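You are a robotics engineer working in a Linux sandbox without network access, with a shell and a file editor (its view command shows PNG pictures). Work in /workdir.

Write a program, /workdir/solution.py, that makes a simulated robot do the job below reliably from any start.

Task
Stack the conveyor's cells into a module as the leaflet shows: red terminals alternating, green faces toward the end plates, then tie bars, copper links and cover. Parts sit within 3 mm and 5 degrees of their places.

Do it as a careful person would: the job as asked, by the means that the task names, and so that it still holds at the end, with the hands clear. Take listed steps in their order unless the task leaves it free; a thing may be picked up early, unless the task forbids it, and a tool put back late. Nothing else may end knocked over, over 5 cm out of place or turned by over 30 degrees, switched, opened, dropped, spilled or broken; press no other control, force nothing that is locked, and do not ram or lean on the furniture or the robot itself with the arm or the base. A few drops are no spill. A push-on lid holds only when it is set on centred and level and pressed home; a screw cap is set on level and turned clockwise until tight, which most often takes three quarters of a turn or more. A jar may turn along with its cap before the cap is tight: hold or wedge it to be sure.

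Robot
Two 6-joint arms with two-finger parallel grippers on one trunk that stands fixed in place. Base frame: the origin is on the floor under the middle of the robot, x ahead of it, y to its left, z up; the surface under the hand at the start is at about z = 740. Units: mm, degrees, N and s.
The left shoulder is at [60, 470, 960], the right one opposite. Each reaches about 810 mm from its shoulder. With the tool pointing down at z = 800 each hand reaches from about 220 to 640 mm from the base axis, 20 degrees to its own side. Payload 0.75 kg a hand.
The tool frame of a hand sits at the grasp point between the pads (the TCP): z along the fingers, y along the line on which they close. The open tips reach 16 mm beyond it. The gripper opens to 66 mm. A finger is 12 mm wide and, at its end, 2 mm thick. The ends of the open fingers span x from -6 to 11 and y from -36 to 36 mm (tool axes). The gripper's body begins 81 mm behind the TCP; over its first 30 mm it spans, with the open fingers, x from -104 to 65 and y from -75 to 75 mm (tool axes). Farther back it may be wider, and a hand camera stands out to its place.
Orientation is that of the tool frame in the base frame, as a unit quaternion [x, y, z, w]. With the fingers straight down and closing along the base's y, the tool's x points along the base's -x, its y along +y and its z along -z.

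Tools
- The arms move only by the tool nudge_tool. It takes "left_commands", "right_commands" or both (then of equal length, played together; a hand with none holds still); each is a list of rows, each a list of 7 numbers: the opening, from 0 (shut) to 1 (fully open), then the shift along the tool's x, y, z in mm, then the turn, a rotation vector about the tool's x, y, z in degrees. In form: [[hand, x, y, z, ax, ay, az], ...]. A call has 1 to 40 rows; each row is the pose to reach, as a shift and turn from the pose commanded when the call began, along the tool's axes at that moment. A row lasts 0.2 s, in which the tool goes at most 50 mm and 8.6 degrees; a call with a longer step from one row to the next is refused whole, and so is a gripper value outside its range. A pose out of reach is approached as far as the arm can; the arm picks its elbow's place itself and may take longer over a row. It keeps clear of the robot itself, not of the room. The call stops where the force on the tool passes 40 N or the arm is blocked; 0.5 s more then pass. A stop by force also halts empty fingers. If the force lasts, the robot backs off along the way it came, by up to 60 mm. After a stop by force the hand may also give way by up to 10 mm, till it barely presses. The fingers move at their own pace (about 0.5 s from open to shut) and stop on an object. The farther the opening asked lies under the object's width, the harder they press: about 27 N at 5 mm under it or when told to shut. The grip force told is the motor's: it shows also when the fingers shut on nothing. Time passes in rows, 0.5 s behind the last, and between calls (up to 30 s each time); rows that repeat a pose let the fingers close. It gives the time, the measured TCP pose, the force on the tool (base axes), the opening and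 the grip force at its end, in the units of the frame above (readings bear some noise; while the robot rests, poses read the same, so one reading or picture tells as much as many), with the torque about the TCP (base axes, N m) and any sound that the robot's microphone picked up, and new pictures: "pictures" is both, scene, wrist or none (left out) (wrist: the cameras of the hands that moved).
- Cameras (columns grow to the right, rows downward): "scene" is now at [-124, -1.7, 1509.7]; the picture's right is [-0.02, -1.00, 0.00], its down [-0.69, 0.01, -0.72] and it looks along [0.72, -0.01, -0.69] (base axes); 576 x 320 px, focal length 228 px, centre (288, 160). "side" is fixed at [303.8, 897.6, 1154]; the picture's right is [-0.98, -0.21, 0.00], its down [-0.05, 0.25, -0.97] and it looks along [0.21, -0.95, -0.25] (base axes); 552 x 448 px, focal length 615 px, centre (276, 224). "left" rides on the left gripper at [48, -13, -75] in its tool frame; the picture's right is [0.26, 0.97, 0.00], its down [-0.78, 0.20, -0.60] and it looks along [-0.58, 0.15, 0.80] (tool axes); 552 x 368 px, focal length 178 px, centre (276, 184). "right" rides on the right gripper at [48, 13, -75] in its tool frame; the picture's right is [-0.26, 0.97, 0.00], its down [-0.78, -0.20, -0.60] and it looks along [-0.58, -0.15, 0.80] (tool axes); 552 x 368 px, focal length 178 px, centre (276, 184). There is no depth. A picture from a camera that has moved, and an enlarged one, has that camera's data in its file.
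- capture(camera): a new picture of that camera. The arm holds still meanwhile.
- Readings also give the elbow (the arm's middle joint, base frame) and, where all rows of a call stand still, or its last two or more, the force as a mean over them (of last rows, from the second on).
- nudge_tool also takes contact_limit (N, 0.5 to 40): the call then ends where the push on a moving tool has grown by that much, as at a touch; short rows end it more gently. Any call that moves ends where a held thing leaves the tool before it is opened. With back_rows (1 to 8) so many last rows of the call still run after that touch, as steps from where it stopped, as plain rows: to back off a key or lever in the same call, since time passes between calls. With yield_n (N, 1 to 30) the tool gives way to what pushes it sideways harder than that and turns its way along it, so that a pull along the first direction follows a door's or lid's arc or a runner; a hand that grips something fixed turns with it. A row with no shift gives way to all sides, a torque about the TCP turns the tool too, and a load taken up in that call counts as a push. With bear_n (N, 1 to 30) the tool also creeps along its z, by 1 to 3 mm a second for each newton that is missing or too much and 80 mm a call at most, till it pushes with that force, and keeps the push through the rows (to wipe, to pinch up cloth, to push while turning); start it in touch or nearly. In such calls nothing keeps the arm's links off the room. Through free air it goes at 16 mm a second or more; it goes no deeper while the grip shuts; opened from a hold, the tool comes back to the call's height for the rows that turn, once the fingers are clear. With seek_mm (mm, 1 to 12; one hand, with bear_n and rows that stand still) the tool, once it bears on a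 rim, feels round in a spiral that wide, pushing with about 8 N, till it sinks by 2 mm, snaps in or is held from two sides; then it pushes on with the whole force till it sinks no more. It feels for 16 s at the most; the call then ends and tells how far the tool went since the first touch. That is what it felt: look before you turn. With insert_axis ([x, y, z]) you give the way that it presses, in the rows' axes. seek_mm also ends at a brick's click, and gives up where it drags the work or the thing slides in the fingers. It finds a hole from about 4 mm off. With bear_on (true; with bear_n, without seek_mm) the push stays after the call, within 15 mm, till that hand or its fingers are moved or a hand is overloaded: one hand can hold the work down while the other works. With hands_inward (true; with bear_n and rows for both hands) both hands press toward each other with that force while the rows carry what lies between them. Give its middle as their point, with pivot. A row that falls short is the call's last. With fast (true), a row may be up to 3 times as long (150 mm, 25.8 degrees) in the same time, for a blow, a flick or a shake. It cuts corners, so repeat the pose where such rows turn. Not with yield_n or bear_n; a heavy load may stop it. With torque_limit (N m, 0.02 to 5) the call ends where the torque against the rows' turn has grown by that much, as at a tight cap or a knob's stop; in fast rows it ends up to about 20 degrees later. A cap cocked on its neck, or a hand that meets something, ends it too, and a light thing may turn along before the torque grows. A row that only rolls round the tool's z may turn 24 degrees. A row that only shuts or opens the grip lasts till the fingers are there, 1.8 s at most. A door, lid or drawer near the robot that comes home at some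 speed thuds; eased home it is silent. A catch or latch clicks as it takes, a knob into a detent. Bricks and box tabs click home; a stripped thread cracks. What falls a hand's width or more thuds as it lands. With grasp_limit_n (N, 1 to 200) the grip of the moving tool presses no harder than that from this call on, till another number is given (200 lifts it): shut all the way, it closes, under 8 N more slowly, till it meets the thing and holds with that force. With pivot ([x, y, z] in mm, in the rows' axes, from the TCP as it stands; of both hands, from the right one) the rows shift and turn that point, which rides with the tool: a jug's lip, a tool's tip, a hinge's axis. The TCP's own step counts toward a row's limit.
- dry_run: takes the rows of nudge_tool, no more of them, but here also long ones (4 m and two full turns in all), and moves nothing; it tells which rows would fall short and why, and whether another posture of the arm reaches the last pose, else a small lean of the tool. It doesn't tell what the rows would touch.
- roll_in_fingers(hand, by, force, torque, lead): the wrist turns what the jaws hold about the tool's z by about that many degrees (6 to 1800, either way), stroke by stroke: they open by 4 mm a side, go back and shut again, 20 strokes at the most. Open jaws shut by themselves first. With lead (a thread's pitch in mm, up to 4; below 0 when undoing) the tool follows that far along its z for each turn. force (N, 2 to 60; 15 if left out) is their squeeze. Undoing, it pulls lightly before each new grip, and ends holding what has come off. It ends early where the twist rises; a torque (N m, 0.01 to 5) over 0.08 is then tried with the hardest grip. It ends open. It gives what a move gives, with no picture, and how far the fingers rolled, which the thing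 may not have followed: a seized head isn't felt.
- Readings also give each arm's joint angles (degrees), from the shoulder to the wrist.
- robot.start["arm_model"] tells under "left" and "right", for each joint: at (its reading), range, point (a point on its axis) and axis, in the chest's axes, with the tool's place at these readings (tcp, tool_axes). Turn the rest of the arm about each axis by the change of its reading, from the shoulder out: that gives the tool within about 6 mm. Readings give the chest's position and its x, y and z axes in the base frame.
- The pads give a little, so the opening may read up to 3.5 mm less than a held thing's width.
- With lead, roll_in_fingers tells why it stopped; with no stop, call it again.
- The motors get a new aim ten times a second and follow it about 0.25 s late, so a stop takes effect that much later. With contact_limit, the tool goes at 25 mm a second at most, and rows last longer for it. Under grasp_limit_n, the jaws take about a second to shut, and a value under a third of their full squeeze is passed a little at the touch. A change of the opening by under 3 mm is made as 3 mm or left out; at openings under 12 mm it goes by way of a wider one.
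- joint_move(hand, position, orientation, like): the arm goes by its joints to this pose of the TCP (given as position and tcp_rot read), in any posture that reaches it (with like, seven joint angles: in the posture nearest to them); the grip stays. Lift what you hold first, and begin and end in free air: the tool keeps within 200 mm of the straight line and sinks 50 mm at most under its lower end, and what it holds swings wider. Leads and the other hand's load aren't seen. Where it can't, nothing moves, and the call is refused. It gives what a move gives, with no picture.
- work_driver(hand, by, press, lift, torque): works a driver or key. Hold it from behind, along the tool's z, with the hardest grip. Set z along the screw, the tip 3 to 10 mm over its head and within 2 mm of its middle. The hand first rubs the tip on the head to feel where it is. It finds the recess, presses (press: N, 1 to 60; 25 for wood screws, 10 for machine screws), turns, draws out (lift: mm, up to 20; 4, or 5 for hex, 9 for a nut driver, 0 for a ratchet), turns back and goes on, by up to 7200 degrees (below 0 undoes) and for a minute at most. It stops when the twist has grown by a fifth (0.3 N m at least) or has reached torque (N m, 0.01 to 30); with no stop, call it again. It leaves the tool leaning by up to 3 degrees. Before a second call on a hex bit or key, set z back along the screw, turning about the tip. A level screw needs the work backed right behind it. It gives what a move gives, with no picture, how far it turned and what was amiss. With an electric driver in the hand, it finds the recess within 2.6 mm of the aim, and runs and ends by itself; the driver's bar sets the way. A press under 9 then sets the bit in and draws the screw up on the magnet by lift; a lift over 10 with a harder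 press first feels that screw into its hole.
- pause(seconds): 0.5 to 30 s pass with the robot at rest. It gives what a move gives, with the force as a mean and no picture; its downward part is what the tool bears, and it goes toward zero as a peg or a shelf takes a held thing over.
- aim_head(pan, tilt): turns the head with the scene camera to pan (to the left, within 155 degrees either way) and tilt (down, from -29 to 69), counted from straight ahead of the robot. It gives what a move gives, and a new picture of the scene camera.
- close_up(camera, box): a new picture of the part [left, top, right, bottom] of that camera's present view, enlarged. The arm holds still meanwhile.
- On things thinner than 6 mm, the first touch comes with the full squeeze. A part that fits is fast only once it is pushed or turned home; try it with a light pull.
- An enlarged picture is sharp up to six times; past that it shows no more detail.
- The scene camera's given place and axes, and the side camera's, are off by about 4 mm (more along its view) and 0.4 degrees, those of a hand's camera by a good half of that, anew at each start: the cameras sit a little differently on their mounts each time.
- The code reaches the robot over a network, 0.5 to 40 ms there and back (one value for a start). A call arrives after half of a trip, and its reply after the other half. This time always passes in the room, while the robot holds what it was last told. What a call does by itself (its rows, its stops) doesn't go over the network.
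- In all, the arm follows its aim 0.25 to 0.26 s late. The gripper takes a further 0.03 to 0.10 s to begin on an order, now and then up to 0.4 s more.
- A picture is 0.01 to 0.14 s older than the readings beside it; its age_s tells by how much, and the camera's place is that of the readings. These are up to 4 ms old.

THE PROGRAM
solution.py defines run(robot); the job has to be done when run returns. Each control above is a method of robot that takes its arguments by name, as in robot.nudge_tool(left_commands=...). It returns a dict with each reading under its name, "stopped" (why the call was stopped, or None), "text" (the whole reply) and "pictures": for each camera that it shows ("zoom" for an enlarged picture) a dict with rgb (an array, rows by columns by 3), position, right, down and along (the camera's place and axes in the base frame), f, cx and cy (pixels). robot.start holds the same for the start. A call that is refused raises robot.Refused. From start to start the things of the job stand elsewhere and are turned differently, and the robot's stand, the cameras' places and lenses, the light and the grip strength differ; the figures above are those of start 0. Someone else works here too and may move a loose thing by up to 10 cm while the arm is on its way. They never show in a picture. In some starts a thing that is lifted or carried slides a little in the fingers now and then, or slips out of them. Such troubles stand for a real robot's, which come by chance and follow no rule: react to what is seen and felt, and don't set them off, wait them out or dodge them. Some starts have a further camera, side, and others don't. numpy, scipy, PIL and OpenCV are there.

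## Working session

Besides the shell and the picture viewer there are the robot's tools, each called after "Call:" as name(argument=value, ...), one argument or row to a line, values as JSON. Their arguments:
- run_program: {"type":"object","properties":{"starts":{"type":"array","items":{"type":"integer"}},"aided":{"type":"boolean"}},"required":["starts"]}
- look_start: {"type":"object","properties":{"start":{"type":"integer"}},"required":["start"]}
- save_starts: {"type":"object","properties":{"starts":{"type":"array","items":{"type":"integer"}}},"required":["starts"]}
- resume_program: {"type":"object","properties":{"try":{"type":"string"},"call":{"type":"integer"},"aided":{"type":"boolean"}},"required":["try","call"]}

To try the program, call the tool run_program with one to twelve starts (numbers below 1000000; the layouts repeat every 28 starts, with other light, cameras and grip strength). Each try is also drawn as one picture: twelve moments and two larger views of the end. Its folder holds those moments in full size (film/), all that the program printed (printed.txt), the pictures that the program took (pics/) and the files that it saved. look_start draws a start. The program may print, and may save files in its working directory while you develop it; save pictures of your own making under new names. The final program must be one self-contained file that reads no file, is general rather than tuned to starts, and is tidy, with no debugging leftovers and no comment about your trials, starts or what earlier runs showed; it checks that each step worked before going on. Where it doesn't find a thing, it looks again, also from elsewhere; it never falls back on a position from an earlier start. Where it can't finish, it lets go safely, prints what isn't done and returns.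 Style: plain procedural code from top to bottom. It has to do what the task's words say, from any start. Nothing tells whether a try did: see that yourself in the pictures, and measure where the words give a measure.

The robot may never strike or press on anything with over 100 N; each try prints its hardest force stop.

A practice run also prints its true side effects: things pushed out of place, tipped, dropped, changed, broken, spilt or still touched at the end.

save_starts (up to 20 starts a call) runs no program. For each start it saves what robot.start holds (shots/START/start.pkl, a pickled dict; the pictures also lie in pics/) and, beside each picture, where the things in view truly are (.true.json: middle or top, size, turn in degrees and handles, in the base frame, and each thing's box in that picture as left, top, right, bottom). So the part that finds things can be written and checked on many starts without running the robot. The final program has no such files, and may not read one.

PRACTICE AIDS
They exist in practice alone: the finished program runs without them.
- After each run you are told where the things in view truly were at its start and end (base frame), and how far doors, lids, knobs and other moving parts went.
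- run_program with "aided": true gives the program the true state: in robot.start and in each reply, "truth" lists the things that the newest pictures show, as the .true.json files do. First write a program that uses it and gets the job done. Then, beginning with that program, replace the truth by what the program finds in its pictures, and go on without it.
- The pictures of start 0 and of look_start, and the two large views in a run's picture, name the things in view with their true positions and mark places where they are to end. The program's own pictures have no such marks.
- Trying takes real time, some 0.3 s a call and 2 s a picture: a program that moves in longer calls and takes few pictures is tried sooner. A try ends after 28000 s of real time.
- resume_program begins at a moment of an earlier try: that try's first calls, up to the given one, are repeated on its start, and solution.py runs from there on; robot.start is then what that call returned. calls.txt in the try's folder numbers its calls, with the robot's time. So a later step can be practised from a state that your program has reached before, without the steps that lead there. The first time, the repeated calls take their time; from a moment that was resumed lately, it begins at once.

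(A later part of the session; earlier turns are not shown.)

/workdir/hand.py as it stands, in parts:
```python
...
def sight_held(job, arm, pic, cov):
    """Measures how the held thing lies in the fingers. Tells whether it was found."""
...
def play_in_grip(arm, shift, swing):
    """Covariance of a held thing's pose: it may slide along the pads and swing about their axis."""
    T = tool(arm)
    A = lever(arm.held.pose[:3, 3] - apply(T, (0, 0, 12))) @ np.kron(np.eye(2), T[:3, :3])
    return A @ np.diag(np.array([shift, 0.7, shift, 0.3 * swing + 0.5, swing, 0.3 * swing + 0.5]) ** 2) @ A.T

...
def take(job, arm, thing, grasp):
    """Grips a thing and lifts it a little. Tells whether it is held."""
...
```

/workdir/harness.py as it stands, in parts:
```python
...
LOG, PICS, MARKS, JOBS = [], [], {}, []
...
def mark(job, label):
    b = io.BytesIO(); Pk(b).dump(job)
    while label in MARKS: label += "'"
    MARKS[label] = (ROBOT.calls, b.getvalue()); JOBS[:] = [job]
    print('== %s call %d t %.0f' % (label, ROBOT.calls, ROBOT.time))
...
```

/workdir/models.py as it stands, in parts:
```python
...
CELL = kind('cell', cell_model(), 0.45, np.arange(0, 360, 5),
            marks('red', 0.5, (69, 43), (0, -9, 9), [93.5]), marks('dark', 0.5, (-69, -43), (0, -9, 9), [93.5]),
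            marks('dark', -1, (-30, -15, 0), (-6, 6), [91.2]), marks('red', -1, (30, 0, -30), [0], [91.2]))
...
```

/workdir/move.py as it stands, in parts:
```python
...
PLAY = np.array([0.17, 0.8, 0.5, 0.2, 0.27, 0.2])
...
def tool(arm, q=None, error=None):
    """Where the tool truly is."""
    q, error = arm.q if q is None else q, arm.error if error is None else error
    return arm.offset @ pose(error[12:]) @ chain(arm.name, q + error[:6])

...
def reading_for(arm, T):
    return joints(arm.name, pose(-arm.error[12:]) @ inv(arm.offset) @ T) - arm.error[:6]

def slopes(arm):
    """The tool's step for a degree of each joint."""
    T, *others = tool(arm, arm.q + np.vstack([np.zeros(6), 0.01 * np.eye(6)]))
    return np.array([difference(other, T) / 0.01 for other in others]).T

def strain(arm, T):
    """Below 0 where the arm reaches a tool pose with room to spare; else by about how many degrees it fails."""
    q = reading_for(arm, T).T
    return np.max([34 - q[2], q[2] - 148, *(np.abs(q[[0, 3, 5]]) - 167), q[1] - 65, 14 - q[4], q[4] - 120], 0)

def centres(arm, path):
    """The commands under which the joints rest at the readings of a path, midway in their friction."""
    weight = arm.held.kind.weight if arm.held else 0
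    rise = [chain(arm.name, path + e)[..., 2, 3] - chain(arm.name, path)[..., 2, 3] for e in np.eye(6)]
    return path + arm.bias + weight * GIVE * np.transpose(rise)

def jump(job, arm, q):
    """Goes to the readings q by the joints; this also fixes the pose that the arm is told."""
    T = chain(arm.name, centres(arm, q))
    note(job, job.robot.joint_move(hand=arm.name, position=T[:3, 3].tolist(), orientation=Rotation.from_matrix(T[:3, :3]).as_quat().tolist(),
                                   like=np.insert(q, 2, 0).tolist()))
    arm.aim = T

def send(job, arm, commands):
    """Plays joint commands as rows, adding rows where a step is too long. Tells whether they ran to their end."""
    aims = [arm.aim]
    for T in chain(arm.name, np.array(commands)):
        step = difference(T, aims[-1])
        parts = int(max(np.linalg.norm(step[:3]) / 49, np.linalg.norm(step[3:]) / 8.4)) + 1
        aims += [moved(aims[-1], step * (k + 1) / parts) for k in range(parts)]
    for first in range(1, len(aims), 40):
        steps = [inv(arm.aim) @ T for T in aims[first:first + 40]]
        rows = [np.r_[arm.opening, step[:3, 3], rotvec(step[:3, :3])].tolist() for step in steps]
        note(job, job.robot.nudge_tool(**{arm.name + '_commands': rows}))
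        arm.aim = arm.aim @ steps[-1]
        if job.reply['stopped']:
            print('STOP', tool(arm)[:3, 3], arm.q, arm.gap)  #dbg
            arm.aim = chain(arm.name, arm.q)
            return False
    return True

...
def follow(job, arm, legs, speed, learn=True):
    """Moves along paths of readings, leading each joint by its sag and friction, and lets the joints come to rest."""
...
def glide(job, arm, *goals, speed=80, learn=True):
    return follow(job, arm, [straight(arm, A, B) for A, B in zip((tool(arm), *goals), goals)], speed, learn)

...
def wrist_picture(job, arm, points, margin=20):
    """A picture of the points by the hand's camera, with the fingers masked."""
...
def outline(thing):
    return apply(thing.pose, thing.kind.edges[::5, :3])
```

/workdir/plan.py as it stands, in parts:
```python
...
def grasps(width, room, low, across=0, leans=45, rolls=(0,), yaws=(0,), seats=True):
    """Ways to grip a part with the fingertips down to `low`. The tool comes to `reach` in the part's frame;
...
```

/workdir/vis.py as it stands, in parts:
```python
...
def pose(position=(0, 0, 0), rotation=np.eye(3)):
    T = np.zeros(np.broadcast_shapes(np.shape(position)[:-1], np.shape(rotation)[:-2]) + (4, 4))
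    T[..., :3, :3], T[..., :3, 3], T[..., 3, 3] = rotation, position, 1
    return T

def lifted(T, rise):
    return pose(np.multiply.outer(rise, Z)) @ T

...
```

```bash
cd /workdir
python3 - <<'EOF'
s=open('move.py').read()
s=s.replace("        arm.aim = arm.aim @ steps[-1]\n","        arm.aim = aims[first + len(rows) - 1]\n")
open('move.py','w').write(s)
EOF
cat > exp_c.py <<'EOF'
def go_on(job):
    arm=job.arms[0]; mark(job,'x')
    for a in job.arms: jump(job,a,a.q)
    thing=[t for t in job.things if t.kind is CELL]; thing.sort(key=lambda t:t.pose[0,3]-t.pose[1,3]); thing=thing[0]; home=thing.pose
    g=[w for w in grasps(26.5,18,50) if w.straight and w.cost<.3 and strain(arm,home@w.hold)<0]; g.sort(key=lambda w:abs(reading_for(arm,home@w.hold)[5])); grasp=g[0]
    take(job,arm,thing,grasp); q0=arm.q.copy(); print(q0)
    def go(q,speed=60):
        return follow(job,arm,[np.linspace(arm.q,q,20)],speed,False)
    glide(job,arm,lifted(tool(arm),120)); go(arm.q*[0,1,1,0,1,0]+[-10,0,0,0,0,0],150); mark(job,'y')
    def Q(a,b,p): return np.array([-10,a,b,0,180-a-b-p,0.])
    def probe(j,d):
        b=arm.q.copy(); c=centres(arm,b+np.eye(6)[j]*d)+np.eye(6)[j]*np.sign(d)*PLAY
        send(job,arm,[c,c]); f=np.r_[job.reply['left_force'],np.array(job.reply['left_ft_torque'])*1000*np.pi/180]
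        tau=slopes(arm).T@f*180/np.pi/1000
        LOG.append(('probe',j,d,b,arm.q,tau))
        print('P',j,d,b[[1,2,4]].round(),(arm.q-b)[[1,2,4]].round(1),tau[[1,2,4]].round(1))
        send(job,arm,[centres(arm,arm.q)])
    for a,b,ps in ((15,85,(0,30,55)),(25,75,(0,30,55)),(33,62,(-20,0,20,40,55)),(42,50,(-30,-15,0,20,45)),(50,42,(-33,-15,0,45))):
        for p in ps:
            go(Q(a,b,p),100); probe(1,4); probe(1,-4)
            if p>40: probe(2,-4); probe(4,-4); sight_held(job,arm,wrist_picture(job,arm,outline(thing)),play_in_grip(arm,2,6))
        go(Q(max(a,arm.q[1]),b,max(ps[0]-10,180-arm.q[1]-b-122)),100); go(arm.q-[0,4,0,0,0,0],25); sight_held(job,arm,wrist_picture(job,arm,outline(thing)),play_in_grip(arm,2,6))
EOF
python3 build.py -resume runs/018_start3 s0 vis.py models.py arm.py see.py move.py plan.py hand.py job.py exp_c.py
```

```text
resume at call 39
```

Call:
resume_program(
  try="runs/018_start3",
  call=39,
)

```text
start 3: the program ran to its end; ended at 283 s after 151 calls; force stops 0; side effects: pm cell is still touched; picture: runs/021_start3/film.png
truly, at the start (base frame, mm): green-faced short cell middle [333.0, 67.0, 842.0], turned -180.0 degrees; short cell middle [405.0, 67.0, 842.0], turned -180.0 degrees; short cell middle [477.0, 67.0, 842.0], turned -180.0 degrees; short cell middle [549.0, 67.0, 842.0], turned -180.0 degrees; short cell middle [333.0, 233.0, 842.0], turned -180.0 degrees; short cell middle [405.0, 233.0, 842.0], turned -180.0 degrees; short cell middle [549.0, 233.0, 842.0], turned -180.0 degrees; green-faced short cell middle [477.0, 233.0, 842.0], turned -180.0 degrees; eared end plate middle [610.0, -333.0, 802.0], turned 2.0 degrees; tie bar middle [400.0, -555.0, 745.0], turned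 -90.0 degrees; eared end plate middle [672.0, -174.0, 802.0], turned 12.0 degrees; tie bar middle [458.0, -549.0, 745.0], turned -87.0 degrees; copper link middle [290.0, -400.0, 745.0], turned -9.0 degrees; copper link middle [372.0, -741.0, 745.0], turned 119.0 degrees; copper link middle [347.0, -540.0, 745.0], turned 73.0 degrees; copper link middle [294.0, -700.0, 745.0], turned -56.0 degrees
truly, at the end (base frame, mm): green-faced short cell middle [333.0, 67.0, 842.0], turned -180.0 degrees; short cell middle [405.0, 67.0, 842.0], turned -180.0 degrees; short cell middle [477.0, 67.0, 842.0], turned -180.0 degrees; short cell middle [549.0, 67.0, 842.0], turned -180.0 degrees; short cell middle [506.0, 551.0, 886.0], turned -81.0 degrees; short cell middle [405.0, 233.0, 842.0], turned -180.0 degrees; short cell middle [549.0, 233.0, 842.0], turned -180.0 degrees; green-faced short cell middle [477.0, 233.0, 842.0], turned -180.0 degrees; eared end plate middle [610.0, -333.0, 802.0], turned 2.0 degrees; tie bar middle [400.0, -555.0, 745.0], turned -90.0 degrees; eared end plate middle [672.0, -174.0, 802.0], turned 12.0 degrees; tie bar middle [458.0, -549.0, 745.0], turned -87.0 degrees; copper link middle [290.0, -400.0, 745.0], turned -9.0 degrees; copper link middle [372.0, -741.0, 745.0], turned 119.0 degrees; copper link middle [347.0, -540.0, 745.0], turned 73.0 degrees; copper link middle [294.0, -700.0, 745.0], turned -56.0 degrees
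```

```bash
cd /workdir && grep -v '^right_\|^chest\|^head' runs/021_start3/out.txt | cut -c1-150 | head -90
```

```text
== x call 39 t 0
  travel left 2 29
  sight 0.8 [-2.1   0.04 -1.01 -0.15  0.13  0.05]
  hunt 0 [ 0.35 -0.31  1.35  0.04 -0.33 -0.02]
  hunt 1 [-0.82 -0.45  0.03 -0.11 -0.02  0.04]
  gap 26.2 33.2
  held 0.81 [-0.59 -1.91 -0.1   0.87 -0.28  0.3 ] [0.27 0.25 0.16 0.18 0.18 0.09] 26.2 [0.7, -1.5, -7.2]
[ 45.26  16.46 104.1   -7.85  72.37 -39.55]
== y call 50 t 110
P 1 4 [15. 85. 80.] [ 4.  -0.1  0.1] [2.4 2.  0.3]
P 1 -4 [19. 85. 80.] [-3.8  0.1 -0.1] [ 3.5  1.6 -0.6]
P 1 4 [15. 85. 50.] [ 4.   0.1 -0.1] [2.7 2.2 0.7]
P 1 -4 [19. 85. 50.] [-3.6  0.   0.2] [4.5 2.4 0.2]
P 1 4 [16. 85. 25.] [ 4.1 -0.  -0. ] [3.6 3.2 1.3]
P 1 -4 [20. 85. 25.] [-3.3  0.   0.3] [5.3 3.1 0.9]
P 2 -4 [17. 85. 26.] [ 0.  -4.   0.1] [4.9 4.9 2. ]
P 4 -4 [17. 81. 26.] [ 0.  -0.  -3.2] [4.6 4.5 2. ]
  held 0.82 [ 0.06  0.61  0.01 -0.47  0.11 -0.2 ] [0.21 0.22 0.21 0.1  0.17 0.16] 26.2 [-0.7, 0.0, -6.4]
  held 0.84 [-0.04 -0.19  0.05  0.14 -0.08  0.08] [0.25 0.23 0.13 0.15 0.17 0.09] 26.2 [2.7, -0.2, -7.6]
P 1 4 [25. 75. 80.] [ 3.9 -0.   0.1] [2.2 1.3 0.1]
P 1 -4 [29. 75. 80.] [-3.6  0.1 -0.2] [ 4.5  1.8 -0.9]
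P 1 4 [26. 75. 50.] [4.1 0.  0.1] [3.7 2.9 1. ]
P 1 -4 [30. 75. 50.] [-0.1 -0.   0.1] [ 7.1  0.7 -1.8]
P 1 4 [29. 75. 25.] [ 4.4 -0.1  0.3] [3.8 3.5 1.5]
P 1 -4 [33. 75. 26.] [ 0.  -0.1  0.3] [ 7.6  1.4 -0.4]
P 2 -4 [33. 75. 26.] [ 0.1 -4.1  0.5] [4.6 4.3 1.8]
P 4 -4 [33. 71. 27.] [ 0.1 -0.1 -3.5] [4.8 3.4 1.4]
  held 0.83 [ 0.19  0.21 -0.08 -0.15  0.16 -0.07] [0.23 0.22 0.19 0.1  0.17 0.16] 26.2 [-3.2, 0.1, -6.9]
  held 0.84 [-0.1  -0.19  0.09  0.15 -0.09  0.07] [0.25 0.23 0.13 0.15 0.17 0.09] 26.2 [2.5, 0.8, -7.4]
P 1 4 [ 33.  62. 105.] [ 4.1  0.  -0.1] [2.7 1.8 0. ]
P 1 -4 [ 37.  62. 105.] [-3.3  0.2 -0.3] [ 3.8  1.1 -1.3]
P 1 4 [34. 62. 85.] [ 4.4 -0.2  0.2] [3.5 3.  0.9]
P 1 -4 [38. 62. 85.] [-0.2  0.1 -0.3] [ 5.  -1.3 -3.7]
P 1 4 [34. 62. 65.] [ 4.1  0.2 -0.2] [3.3 2.3 0.7]
P 1 -4 [38. 62. 65.] [ 0.1 -0.2  0.3] [ 6.6  1.4 -1.7]
   >> 112 nudge_tool stopped in row 10 (left hand): the arm was blocked; the commanded pose is now the measured one
STOP [685.74 576.21 938.8 ] [-9.95 38.26 62.41  0.11 45.38  0.19] 26.2
P 1 4 [38. 62. 45.] [ 3.3 -0.4  0.2] [5.3 5.  2.2]
   >> 115 nudge_tool stopped in row 3 (left hand): the arm was blocked; the commanded pose is now the measured one
STOP [686.22 576.96 909.29] [-9.93 41.69 60.79 -0.17 46.64  0.15] 26.2
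P 1 -4 [42. 61. 46.] [ 0.  -0.3  0.4] [3.4 1.9 0.4]
   >> 117 nudge_tool stopped in row 7 (left hand): the arm was blocked; the commanded pose is now the measured one
STOP [706.05 578.71 918.85] [-9.95 41.73 61.84  0.08 38.12 -0.03] 26.2
P 1 4 [42. 62. 38.] [ 3.1 -0.3  0.4] [5.  4.7 2.2]
P 1 -4 [45. 61. 39.] [-0.  -0.6  0.1] [ 8.9  2.2 -0.9]
P 2 -4 [45. 60. 39.] [ 0.2 -5.   0.4] [6.3 4.5 1.6]
P 4 -4 [45. 55. 40.] [ 0.  -0.9 -3.2] [5.9 4.2 1.7]
  held 0.84 [ 0.1   0.21 -0.05 -0.15  0.11 -0.05] [0.24 0.23 0.18 0.1  0.17 0.16] 26.2 [-2.2, 0.0, -8.9]
  held 0.83 [ 0.04 -0.07  0.01  0.05 -0.01  0.02] [0.23 0.21 0.17 0.14 0.17 0.08] 26.2 [8.4, 0.5, -6.3]
P 1 4 [ 41.  49. 118.] [ 3.  -0.4 -0.2] [3.7 3.  0.6]
P 1 -4 [ 44.  48. 118.] [-1.7  0.1 -0.5] [ 5.  -0.6 -3.8]
P 1 4 [ 42.  49. 103.] [ 3.1 -0.6  0.1] [4.3 3.8 1.3]
P 1 -4 [ 45.  48. 103.] [-0.1 -0.6 -0.1] [ 4.9 -1.7 -4.9]
P 1 4 [42. 49. 88.] [ 3.  -0.4 -0. ] [4.3 3.4 1.2]
   >> 143 nudge_tool stopped in row 3 (left hand): the arm was blocked; the commanded pose is now the measured one
STOP [599.7  565.1  913.57] [-10.07  45.07  47.78   0.4   87.87  -0.1 ] 26.2
P 1 -4 [45. 48. 88.] [ 0.  -0.1 -0.3] [ 2.9  1.3 -0.2]
P 1 4 [45. 50. 68.] [ 3.5 -0.7  0.3] [5.  4.3 1.9]
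   >> 148 nudge_tool stopped in row 3 (left hand): the arm was blocked; the commanded pose is now the measured one
STOP [658.62 575.93 886.21] [-10.03  48.27  48.53  -0.21  68.64  -0.15] 26.2
P 1 -4 [48. 48. 69.] [-0.2  0.3 -0.1] [4.  2.3 0.5]
   >> 150 nudge_tool stopped in row 8 (left hand): the arm was blocked; the commanded pose is now the measured one
STOP [710.49 582.43 903.43] [-10.06  48.35  49.64   0.06  50.79   0.04] 26.2
P 1 4 [48. 50. 51.] [ 3.2 -0.3  0.1] [5.8 5.2 2.6]
   >> 153 nudge_tool stopped in row 3 (left hand): the arm was blocked; the commanded pose is now the measured one
STOP [708.14 581.69 867.18] [-10.04  51.86  48.91   0.12  51.01   0.2 ] 26.2
P 1 -4 [52. 49. 51.] [ 0.3 -0.   0. ] [4.  2.8 1. ]
P 2 -4 [52. 48. 51.] [ 0.2 -4.7  0.1] [6.4 4.  1.3]
P 4 -4 [52. 44. 51.] [ 0.  -0.4 -3.8] [6.4 4.2 1.6]
  held 0.85 [-0.18  0.05  0.07 -0.   -0.06  0.04] [0.26 0.22 0.15 0.1  0.17 0.15] 26.2 [4.9, 0.6, -7.9]
  held 0.82 [ 0.24  0.02 -0.08 -0.04  0.12 -0.04] [0.21 0.22 0.2  0.15 0.17 0.09] 26.2 [6.8, 1.3, -7.0]
P 1 4 [ 48.  42. 120.] [ 3.  -0.2 -0.5] [3.8 3.  0.6]
P 1 -4 [ 52.  41. 120.] [-0.3 -0.  -0.4] [ 4.8 -2.2 -5.6]
P 1 4 [ 49.  42. 102.] [ 2.8 -0.4 -0.1] [4.1 2.9 0.7]
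P 1 -4 [ 52.  42. 102.] [-0.1 -0.2 -0.3] [ 4.7 -2.8 -6.1]
   >> 172 nudge_tool stopped in row 1 (left hand): the arm was blocked; the commanded pose is now the measured one
STOP [568.05 562.72 882.14] [-10.04  52.23  41.44  -0.55 101.63  -0.12] 26.2
P 1 4 [52. 42. 87.] [ 3.1 -0.1  0. ] [4.1 3.4 1.5]
   >> 176 nudge_tool stopped in row 3 (left hand): the arm was blocked; the commanded pose is now the measured one
STOP [612.53 566.65 847.87] [-10.11  55.07  41.4    0.69  87.38  -0.18] 26.2
P 1 -4 [55. 41. 88.] [-0.1  0.3 -0.6] [2.5 1.3 0. ]
   >> 178 nudge_tool stopped in row 12 (left hand): the arm was blocked; the commanded pose is now the measured one
STOP [735.96 587.26 882.16] [-10.02  55.09  42.02  -0.44  48.52   0.5 ] 26.2
P 1 4 [55. 42. 49.] [ 3.1  0.1 -1.4] [6.4 5.5 2.7]
   >> 181 nudge_tool stopped in row 3 (left hand): the arm was blocked; the commanded pose is now the measured one
STOP [739.84 586.2  849.76] [-10.03  58.39  41.72   0.1   45.7    0.37] 26.2
P 1 -4 [58. 42. 46.] [ 0.1  0.1 -0.6] [4.7 3.2 1.2]
P 2 -4 [58. 42. 45.] [ 0.3 -3.8 -0.7] [7.  4.1 1.2]
P 4 -4 [59. 38. 43.] [-0.1  0.2 -4.9] [5.7 2.4 0.2]
  held 0.84 [-0.14  0.06  0.03 -0.03 -0.03  0.01] [0.24 0.22 0.17 0.1  0.17 0.15] 26.2 [8.1, 0.9, -7.3]
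```

```bash
cd /workdir && ls && wc -l *.py && cat mk
```

```text
arm.py
ba0.py
build.py
cal1.py
cal2.py
dev.py
exp_a.py
exp_b.py
exp_c.py
g2.py
g_base.py
g_cell.py
g_parts.py
hand.py
harness.py
job.py
kin.py
mk
models.py
mont.py
move.py
offline.py
pics
plan.py
plot.py
runs
see.py
shots
solution.py
start0
tmp
util.py
vis.py
    52 arm.py
    39 ba0.py
    13 build.py
    33 cal1.py
    39 cal2.py
    61 dev.py
    19 exp_a.py
    59 exp_b.py
    22 exp_c.py
    21 g2.py
    30 g_base.py
    40 g_cell.py
    67 g_parts.py
   123 hand.py
    44 harness.py
   127 job.py
    21 kin.py
   106 models.py
    13 mont.py
   195 move.py
    21 offline.py
   120 plan.py
    17 plot.py
    84 see.py
  1118 solution.py
    28 util.py
   243 vis.py
  2755 total
#!/bin/sh
python3 build.py "$@" vis.py models.py arm.py see.py move.py plan.py hand.py job.py
```

```bash
cd /workdir && cat vis.py models.py
```

```text
from itertools import product
from types import SimpleNamespace

import cv2
import numpy as np
from scipy.optimize import least_squares
from scipy.spatial.transform import Rotation

X, Y, Z = np.eye(3)

def turn(vector):
    """Rotation matrix of a rotation vector in degrees."""
    return Rotation.from_rotvec(np.asarray(vector, float), degrees=True).as_matrix()

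def rotvec(matrix):
    return Rotation.from_matrix(matrix).as_rotvec(degrees=True)

def pose(position=(0, 0, 0), rotation=np.eye(3)):
    T = np.zeros(np.broadcast_shapes(np.shape(position)[:-1], np.shape(rotation)[:-2]) + (4, 4))
    T[..., :3, :3], T[..., :3, 3], T[..., 3, 3] = rotation, position, 1
    return T

def lifted(T, rise):
    return pose(np.multiply.outer(rise, Z)) @ T

def inv(T):
    return pose(-T[:3, :3].T @ T[:3, 3], T[:3, :3].T)

def apply(T, points):
    return np.asarray(points, float) @ T[:3, :3].T + T[:3, 3]

def moved(T, step):
    """T shifted by step[:3] and turned about its own origin by step[3:], both in base axes."""
    return pose(T[:3, 3] + step[:3], turn(step[3:]) @ T[:3, :3])

def difference(A, B):
    """The step that moves B to A."""
    return np.r_[A[:3, 3] - B[:3, 3], rotvec(A[:3, :3] @ B[:3, :3].T)]

def lever(arm):
    """Maps a step about one point to the same step about the point that lies `arm` from it."""
    A = np.eye(6)
    A[:3, 3:] = np.cross(np.eye(3), arm).T * np.pi / 180
    return A

def unit(v):
    v = np.asarray(v, float)
    return v / np.maximum(np.linalg.norm(v, axis=-1, keepdims=True), 1e-9)

def project(pic, points):
    local = apply(inv(pic['pose']), points)
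    return pic['centre'] + pic['f'] * local[..., :2] / np.maximum(local[..., 2:], 1e-3)

def rays(pic, pixels):
    flat = (np.asarray(pixels, float) - pic['centre']) / pic['f']
    return np.concatenate([flat, np.ones(flat.shape[:-1] + (1,))], -1) @ pic['pose'][:3, :3].T

def on_level(pic, pixels, z):
    d, eye = rays(pic, pixels), pic['pose'][:3, 3]
    return eye + d * ((z - eye[2]) / d[..., 2:])

def as_picture(p):
    axes = np.stack([p['right'], p['down'], p['along']], 1)
    u, _, v = np.linalg.svd(axes)
    return {'rgb': p['rgb'], 'f': p['f'], 'centre': np.array([p['cx'], p['cy']]) - 0.5, 'pose': pose(p['position'], u @ v),
            'smooth': cv2.GaussianBlur(p['rgb'].astype(np.float32), (0, 0), 0.8)}

# Edge samples are rows of: point, tangent, outward direction, the normals of the two faces, colour step, weight.
ANY = (0, 0, 0)

def line(a, b, out, normal1, normal2, colour, spacing, weight=1.0, margin=1.0):
    a, b = np.array(a, float), np.array(b, float)
    length = np.linalg.norm(b - a)
    count = max(int(round((length - 2 * margin) / spacing)), 1)
    at = margin + (np.arange(count) + 0.5) / count * (length - 2 * margin)
    rest = np.r_[unit(b - a), unit(out), normal1, normal2, unit(colour), weight]
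    return np.c_[a + at[:, None] * unit(b - a), np.tile(rest, (count, 1))]

def box(lo, hi, colour, spacing, bevel=0.0, weight=1.0, foot=False):
    """The edges of a box; those round its foot only if asked for."""
    ends, rows = np.array([lo, hi], float), []
    for k in range(3):
        i, j = (k + 1) % 3, (k + 2) % 3
        for si in (0, 1):
            for sj in (0, 1):
                n1, n2 = np.eye(3)[i] * (2 * si - 1), np.eye(3)[j] * (2 * sj - 1)
                if foot or min(n1[2], n2[2]) >= 0:
                    a = np.zeros(3)
                    a[i], a[j], a[k] = ends[si, i], ends[sj, j], ends[0, k]
                    a -= 0.3 * bevel * (n1 + n2)
                    rows.append(line(a, a + np.eye(3)[k] * (ends[1, k] - ends[0, k]), n1 + n2, n1, n2, colour, spacing, weight, 1 + bevel))
    return np.vstack(rows)

def patch(corners, normal, colour, spacing, weight=1.0):
    """The outline of a flat convex patch of colour."""
    corners, rows = np.array(corners, float), []
    for a, b in zip(corners, np.roll(corners, -1, 0)):
        out = np.cross(b - a, normal)
        rows.append(line(a, b, out * np.sign(out @ (a - corners.mean(0))), normal, normal, colour, spacing, weight))
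    return np.vstack(rows)

def rectangle(x0, x1, y0, y1, z, colour, spacing, weight=1.0):
    return patch([(x0, y0, z), (x1, y0, z), (x1, y1, z), (x0, y1, z)], Z, colour, spacing, weight)

def ring(centre, radius, colour, count=16, weight=1.0, normal=Z, across=X):
    a = np.arange(count)[:, None] * 2 * np.pi / count
    out = np.cos(a) * across + np.sin(a) * np.cross(normal, across)
    return np.c_[centre + radius * out, np.cross(normal, out), out, np.tile(np.r_[normal, normal, unit(colour), weight], (count, 1))]

def hole(centre, radius, depth, colour, count=16, weight=1.0):
    """The outline of what is seen through an upright hole: parts of its upper and lower rims."""
    rows = []
    for z, up in ((0, Z), (-depth, -Z)):
        rim = ring(np.array(centre, float) + z * Z, radius, colour, count, weight)
        rim[:, 6:9] *= -1
        rim[:, 9:12], rim[:, 12:15] = up, rim[:, 6:9]
        rows.append(rim)
    return np.vstack(rows)

def rod(base, radius, height, colour, spacing, axis=Z, across=X, weight=1.0, sides=24):
    """The flanks of a round rod."""
    rows, step = [], 2 * np.pi / sides
    radial = lambda a: np.cos(a) * across + np.sin(a) * np.cross(axis, across)
    for a in np.arange(sides) * step:
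        start = np.array(base, float) + radius * radial(a)
        rows.append(line(start, start + height * axis, radial(a), radial(a - step / 2), radial(a + step / 2), colour, spacing, weight))
    return np.vstack(rows)

def placed(edges, T):
    out = edges.copy()
    out[:, :15] = (edges[:, :15].reshape(-1, 3) @ T[:3, :3].T).reshape(-1, 15)
    out[:, :3] += T[:3, 3]
    return out

def hidden(eye, points, solids):
    """Which points lie behind one of the solids, each a pose with an array of boxes."""
    blocked = np.zeros(len(points), bool)
    for T, boxes in solids:
        start = apply(inv(T), eye)
        way = apply(inv(T), points) - start
        way[np.abs(way) < 1e-9] = 1e-9
        t = (np.asarray(boxes, float)[None] - start) / way[:, None, None]
        enter, leave = t.min(2).max(2), t.max(2).min(2)
        blocked |= ((enter < leave) & (enter < 1) & (leave > 0)).any(1)
    return blocked

def visible_edges(pic, edges, T, solids):
    """Picks the edge samples in view; gives their rows, pixels, outward normals and sensitivity to a step of T."""
    e, eye = placed(edges, T), pic['pose'][:3, 3]
    view = unit(eye - e[:, :3])
    face1, face2 = (view * e[:, 9:12]).sum(1), (view * e[:, 12:15]).sum(1)
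    flat = (e[:, 9:12] * e[:, 12:15]).sum(1) > 0.999
    keep = np.where(flat, face1 > 0.2, face1 * face2 < 0) & (np.abs((view * e[:, 3:6]).sum(1)) < 0.96)
    uv, size = project(pic, e[:, :3]), np.array(pic['rgb'].shape[1::-1])
    keep &= (uv > 3).all(1) & (uv < size - 4).all(1) & (-view @ pic['pose'][:3, 2] > 0.1)
    index = np.flatnonzero(keep)
    if 'mask' in pic:
        index = index[~pic['mask'][uv[index, 1].astype(int), uv[index, 0].astype(int)]]
    index = index[~hidden(eye, e[index, :3] + 0.9 * e[index, 6:9] + 0.6 * view[index], solids)]
    e, uv = e[index], uv[index]
    along = unit(project(pic, e[:, :3] + 0.1 * e[:, 3:6]) - uv)
    normal = along[:, ::-1] * [1, -1]
    normal *= np.sign((normal * (project(pic, e[:, :3] + 0.1 * e[:, 6:9]) - uv)).sum(1))[:, None]
    local = apply(inv(pic['pose']), e[:, :3])
    slope = np.c_[normal, -(normal * local[:, :2]).sum(1) / local[:, 2]] * (pic['f'] / local[:, 2:]) @ pic['pose'][:3, :3].T
    return index, uv, normal, np.c_[slope, np.cross(e[:, :3] - T[:3, 3], slope) * np.pi / 180]

def edge_strength(pic, uv, normal, colour, reach):
    """How well the colour step of each sample shows at each pixel of its normal, from 0 to 1."""
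    offsets = np.arange(-reach - 1, reach + 2)[None, :, None]
    def profile(side):
        at = (uv[:, None] + offsets * normal[:, None] + side * (normal[:, ::-1] * [1, -1])[:, None]).astype(np.float32)
        return cv2.remap(pic['smooth'], at[..., 0], at[..., 1], cv2.INTER_LINEAR, borderMode=cv2.BORDER_REPLICATE)
    left, right = profile(-1), profile(1)
    both = left + right
    step, cross = (both[:, :-2] - both[:, 2:]) / 4, (left - right)[:, 1:-1] / 2
    signed = colour.any(1)[:, None]
    value = np.where(signed, np.einsum('nsc,nc->ns', step, colour), np.linalg.norm(step, axis=2))
    value = np.maximum(value - 0.4 * np.where(signed, np.abs(np.einsum('nsc,nc->ns', cross, colour)), np.linalg.norm(cross, axis=2)), 0)
    return value / (value + 6)

def find_edges(pics, edges, T, solids, reach):
    found = []
    for pic in pics:
        index, uv, normal, J = visible_edges(pic, edges, T, solids)
        if len(index):
            found.append((J, edges[index, 18], edge_strength(pic, uv, normal, edges[index, 15:18], reach)))
    return [np.concatenate(column) for column in zip(*found)] if found else None

def peaks(strength):
    """Strength at the local maxima, 0 elsewhere, and their places to a fraction of a pixel."""
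    a, b, c = strength[:, :-2], strength[:, 1:-1], strength[:, 2:]
    top = (b > a) & (b >= c) & (b > 0.2)
    place = np.arange(b.shape[1]) - b.shape[1] // 2 + np.where(top, 0.5 * (a - c) / np.minimum(a - 2 * b + c, -1e-6), 0)
    return np.where(top, b, 0), place

def settle(J, weight, height, place, step, pull, precision, widths):
    """Robust least squares of a step against the nearest strong edges. Gives step, score and information."""
    rows = np.arange(len(J))
    for width in widths:
        miss = place - (J @ step)[:, None]
        merit = height ** 2 * np.exp(-0.5 * (miss / width) ** 2)
        best = merit.argmax(1)
        w = weight * merit[rows, best] / max(width, 1.0) ** 2
        information = (J.T * w) @ J
        step = np.linalg.solve(information + precision, (J.T * w) @ place[rows, best] + precision @ pull)
    near = np.exp(-0.5 * (miss[rows, best] / 1.5) ** 2)
    return step, (weight * height[rows, best] * near).sum(), information, (weight * near * (height[rows, best] > 0)).sum() / weight.sum()

def fit(pics, model, guess, spread, others=()):
    """Fits a model's pose to the edges in the pictures, near a guess with the covariance `spread`.
    Gives the pose, the share of its edges that were found, and the information that the pictures held."""
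    edges, boxes = model.edges, model.boxes
    precision, T = np.linalg.inv(spread), guess
    root = np.linalg.cholesky(spread)
    draws = np.random.default_rng(0).normal(size=(1500, 6)) @ root.T
    for scale in (1.0, 0.3, 0, 0):
        solids = [(T, boxes), *others]
        found = find_edges(pics, edges, T, solids, 6)
        if found is None:
            return guess, 0.0, np.zeros((6, 6))
        J, weight, strength = found
        pull, starts, blur = difference(guess, T), [np.zeros(6)], 1.5
        sway = scale * np.median(np.linalg.norm(J @ root, axis=1))
        if sway > 1.2:
            reach = int(min(3.5 * sway + 6, 120))
            J, weight, strength = find_edges(pics, edges, T, solids, reach)
            blur = max(1.5, sway / 4)
            some = np.arange(0, len(J), len(J) // 400 + 1)
            wide = cv2.dilate(strength[some], np.ones((1, 2 * int(blur / 2) + 1)))
            wide = cv2.GaussianBlur(wide, (0, 1), blur)
            at = np.clip(np.rint(J[some] @ (scale * draws.T)).astype(int) + reach, 0, 2 * reach)
            score = weight[some] @ np.take_along_axis(wide, at, 1)
            starts += list(scale * draws[np.argsort(-score)[:6]])
        height, place = peaks(strength)
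        widths = np.r_[np.geomspace(1.5 * blur, 1.2, 6), 1.0, 1.0]
        results = [settle(J, weight, height, place, s, pull, precision, widths) for s in starts]
        step, _, information, share = max(results, key=lambda r: r[1] - 0.5 * (r[0] - pull) @ precision @ (r[0] - pull))
        T = moved(T, step)
    return T, share, information

def spread(shift, tilt, yaw=None):
    return np.diag(np.r_[np.broadcast_to(shift, 3), tilt, tilt, tilt if yaw is None else yaw] ** 2.0)
from vis import *
DARK, LIGHT, RED, BLUE = (-1, -1, -1), (1, 1, 1), (1, -0.7, -0.7), (-1, -0.1, 0.6)
TEAL, GREEN, COPPER, ORANGE = (-1, 1, 0.6), (-1, 0.3, -0.7), (1, 0, -1), (1, -0.1, -1)
COLOURS = ['red', 'copper', 'teal', 'dark', 'grey', 'olive']
TABLE, FLOOR, PITCH, PLATE_Y = 740.0, 22.0, 26.87, 117.1

def span(sign, a, b):
    return min(sign * a, sign * b), max(sign * a, sign * b)

def base_model():
    """The fixture; its origin lies on the table under the middle of the module."""
    boxes = [((-101.3, -149.5, 0), (101.3, 178.6, 12)), ((-74, -144.3, 12), (74, 174.5, FLOOR))]
    edges = [box(*boxes[1], TEAL, 5, foot=True)]
    for s in (-1, 1):
        x0, x1 = span(s, 75, 83.2)
        for y0, y1 in ((-PLATE_Y + 13.5, PLATE_Y - 13.5), (PLATE_Y + 13.5, 174.5)):
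            boxes.append(((x0, y0, 12), (x1, y1, 34.2)))
            edges.append(box(*boxes[-1], GREEN, 5, 1))
        for y in (-PLATE_Y, PLATE_Y):
            for (x0, x1), y0, y1 in ((span(s, 76.2, 88.4), -13.5, -3.7), (span(s, 76.2, 88.4), 3.7, 13.5), (span(s, 88.4, 96.4), -13.5, 13.5)):
                boxes.append(((x0, y + y0, 12), (x1, y + y1, 61.3)))
                edges.append(box(*boxes[-1], DARK, 3, 1.5))
    for k in range(8):
        y = (k - 3.5) * 26.82
        corners = [(-83.3, y + dy, z) for dy, z in ((-8.1, 16.8), (8.1, 16.8), (8.1, 31.7), (-8.1, 31.7))]
        edges.append(patch(corners, -X, (0.3, -1, -0.1) if k % 2 else (1, -0.6, -0.2), 3, 0.6 if k % 2 else 1))
    return np.vstack(edges), np.array(boxes)

def cell_model():
    """Origin under the middle, x toward the red terminal; a green face is on the side of +y."""
    boxes = [((-73.8, -13.25, 0), (73.8, 13.25, 91.2))]
    edges = [box(*boxes[0], BLUE, 5, 0.8, 0.7, foot=True),
             rectangle(14.3, 32.2, -8.7, 8.7, 91.2, (1, 1, 0.3), 2.5), rectangle(-11.8, 11.8, -7, 7, 91.2, (-1, 0, 0.5), 2.5)]
    for s in (-1, 1):
        x0, x1 = span(s, 39.8, 72.1)
        boxes += [((x0, -12, 91.2), (x1, 12, 94)), ((56 * s - 9.4, -8.85, 94), (56 * s + 9.4, 8.85, 95.5)),
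                  ((56 * s - 2.9, -2.9, 95.5), (56 * s + 2.9, 2.9, 103.5))]
        edges += [box(*boxes[-3], RED if s > 0 else DARK, 2.5, 0.5, foot=True),
                  box(*boxes[-2], (-0.2, 1, 1) if s > 0 else LIGHT, 2.5, 0.3, foot=True),
                  line((-39, 12.45 * s, 91.2), (39, 12.45 * s, 91.2), s * Y, Z, Z, (1, 0.4, 0.3), 2.5)]
    return np.vstack(edges), np.array(boxes)

def plate_model():
    """Origin under the middle, x along it."""
    boxes = [((-74, -9, 0), (74, 9, 92)), ((74, -3, 0), (86, 3, 60)), ((-86, -3, 0), (-74, 3, 60)), ((-11.3, -3.9, 92), (11.3, 3.9, 124))]
    edges = [box(*boxes[0], ANY, 5, 0.3, 0.7, True), box(*boxes[1], ANY, 4, 1, 0.7, True), box(*boxes[2], ANY, 4, 1, 0.7, True), box(*boxes[3], ANY, 2.5, 2, 0.7)]
    for s in (-1, 1):
        boxes.append(((26 * s - 2.6, -2.6, 92), (26 * s + 2.6, 2.6, 108)))
        edges += [rod((26 * s, 0, 92), 2.9, 14, ANY, 3, weight=0.5), ring(np.array((0, 3.9 * s, 112)), 3.15, DARK, 12, normal=s * Y),
                  rectangle(37 * s, 53 * s, -6, 6, 92, DARK, 2), rectangle(56 * s, 70 * s, -6, 6, 92, DARK, 2),
                  line((-74, 9 * s, 92), (74, 9 * s, 92), s * Y, Z, Z, ANY, 5, 0.7)]
    return np.vstack(edges), np.array(boxes)

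def bar_model():
    boxes = [((-128, -7.8, 0), (128, 7.8, 10))]
    edges = [box(*boxes[0], DARK, 3, foot=True)] + [ring(np.array((s * 117.2, 0, 10)), 4, ANY, weight=0.5) for s in (-1, 1)]
    return np.vstack(edges), np.array(boxes)

def link_model():
    sheet = box((-24.5, -10, 0), (24.5, 10, 1.6), COPPER, 1.5, 0.3, foot=True)
    edges = [sheet[np.abs(sheet[:, 0]) > 5]]
    for s in (-1, 1):
        arch = ring(np.array((0, 10 * s, 5.4)), 5, COPPER, 24, normal=s * Y)
        arch = arch[arch[:, 2] > 5.5]
        arch[:, 12:15], arch[:, 6:9] = arch[:, 6:9], unit(arch[:, 6:9] + s * Y)
        edges += [hole((13.45 * s, 0, 1.6), 4.5, 1.6, COPPER, 24), arch]
    return np.vstack(edges), np.array([((-4.8, -10, 0), (4.8, 10, 8)), ((-3, -10, 0), (3, 10, 10))])

def cover_model():
    boxes = [((-40.4, -9.2, 23.6), (40.4, 9.2, 42))]
    edges = [box(*boxes[0], ORANGE, 3, 2, foot=True), box((-133.9, -76.2, 22.5), (133.9, 76.2, 23.6), ORANGE, 5, foot=True),
             rectangle(-130.3, 130.3, -72.6, 72.6, 23.6, (-1, 0.1, 1), 5)]
    for s in (-1, 1):
        for u in (-1, 1):
            (x0, x1), (y0, y1) = span(s, 110.9, 124.5), span(u, 40.4, 76.3)
            boxes.append(((x0, y0, 0), (x1, y1, 21)))
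            edges.append(box(*boxes[-1], ORANGE, 3, 0.5, 0.7, True))
    return np.vstack(edges), np.array(boxes)

def marks(colour, weight, xs, ys, zs):
    """Points of a part that show a colour, or with a negative weight must not show it."""
    points = list(product(xs, ys, zs))
    return [(*point, COLOURS.index(colour), weight / len(points)) for point in points]

def kind(name, model, share, yaws, *groups):
    """A kind of part. A true fit finds at least `share` of its edges; a search starts from the first of its marks."""
    return SimpleNamespace(name=name, edges=model[0], boxes=model[1], share=share, yaws=yaws, marks=np.vstack(groups))

BASE = kind('base', base_model(), 0.55, np.arange(-30, 31, 3),
            marks('teal', 1, (0, -50, 66), (15, -136, -60, 90, 166), [FLOOR]),
            marks('teal', -1, (0, -50, 66), (-154, 186), [FLOOR]), marks('teal', -1, (-88, 100), (-60, 15, 90), [FLOOR]))
CELL = kind('cell', cell_model(), 0.45, np.arange(0, 360, 5),
            marks('red', 0.5, (69, 43), (0, -9, 9), [93.5]), marks('dark', 0.5, (-69, -43), (0, -9, 9), [93.5]),
            marks('dark', -1, (-30, -15, 0), (-6, 6), [91.2]), marks('red', -1, (30, 0, -30), [0], [91.2]))
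PLATE = kind('end plate', plate_model(), 0.65, np.arange(0, 360, 4),
             marks('dark', 0.5, (63, 45, -45, -63), [0], [92]), marks('grey', 0.5, (-64, -32, 0, 32, 64), [0], (15, 45, 75)),
             marks('dark', -1, (-15, 15), [0], (80, 92)), marks('grey', -0.3, (-84, 84), [0], (80, 100)))
BAR = kind('tie bar', bar_model(), 0.8, np.arange(0, 180, 2.5),
           marks('dark', 1, (0, -122, -90, -60, -30, 30, 60, 90, 122), [0], [7]),
           marks('dark', -1, (-100, -50, 0, 50, 100), (-17, 17), [5]), marks('dark', -1, (-138, 138), [0], [5]))
LINK = kind('copper link', link_model(), 0.6, np.arange(0, 180, 10),
            marks('copper', 0.2, (0, -6, 6), (0, -6, 6), [3]), marks('copper', 0.8, (-21, -11, 11, 21), (-7, 7), [1.6]),
            marks('copper', -1, (-19, 19), (-16, 16), [1.6]), marks('copper', -1, (-31, 31), (-5, 5), [1.6]))
COVER = kind('cover', cover_model(), 0.6, np.arange(0, 180, 4),
             marks('copper', 0.6, (0, -34, -17, 17, 34), [0], [36]), marks('copper', 0.4, (-118, 118), (-58, 58), [12]),
             marks('copper', -1, (-56, 56), [0], [30]), marks('copper', -1, (-25, 25), (-35, 35), [24]))
```

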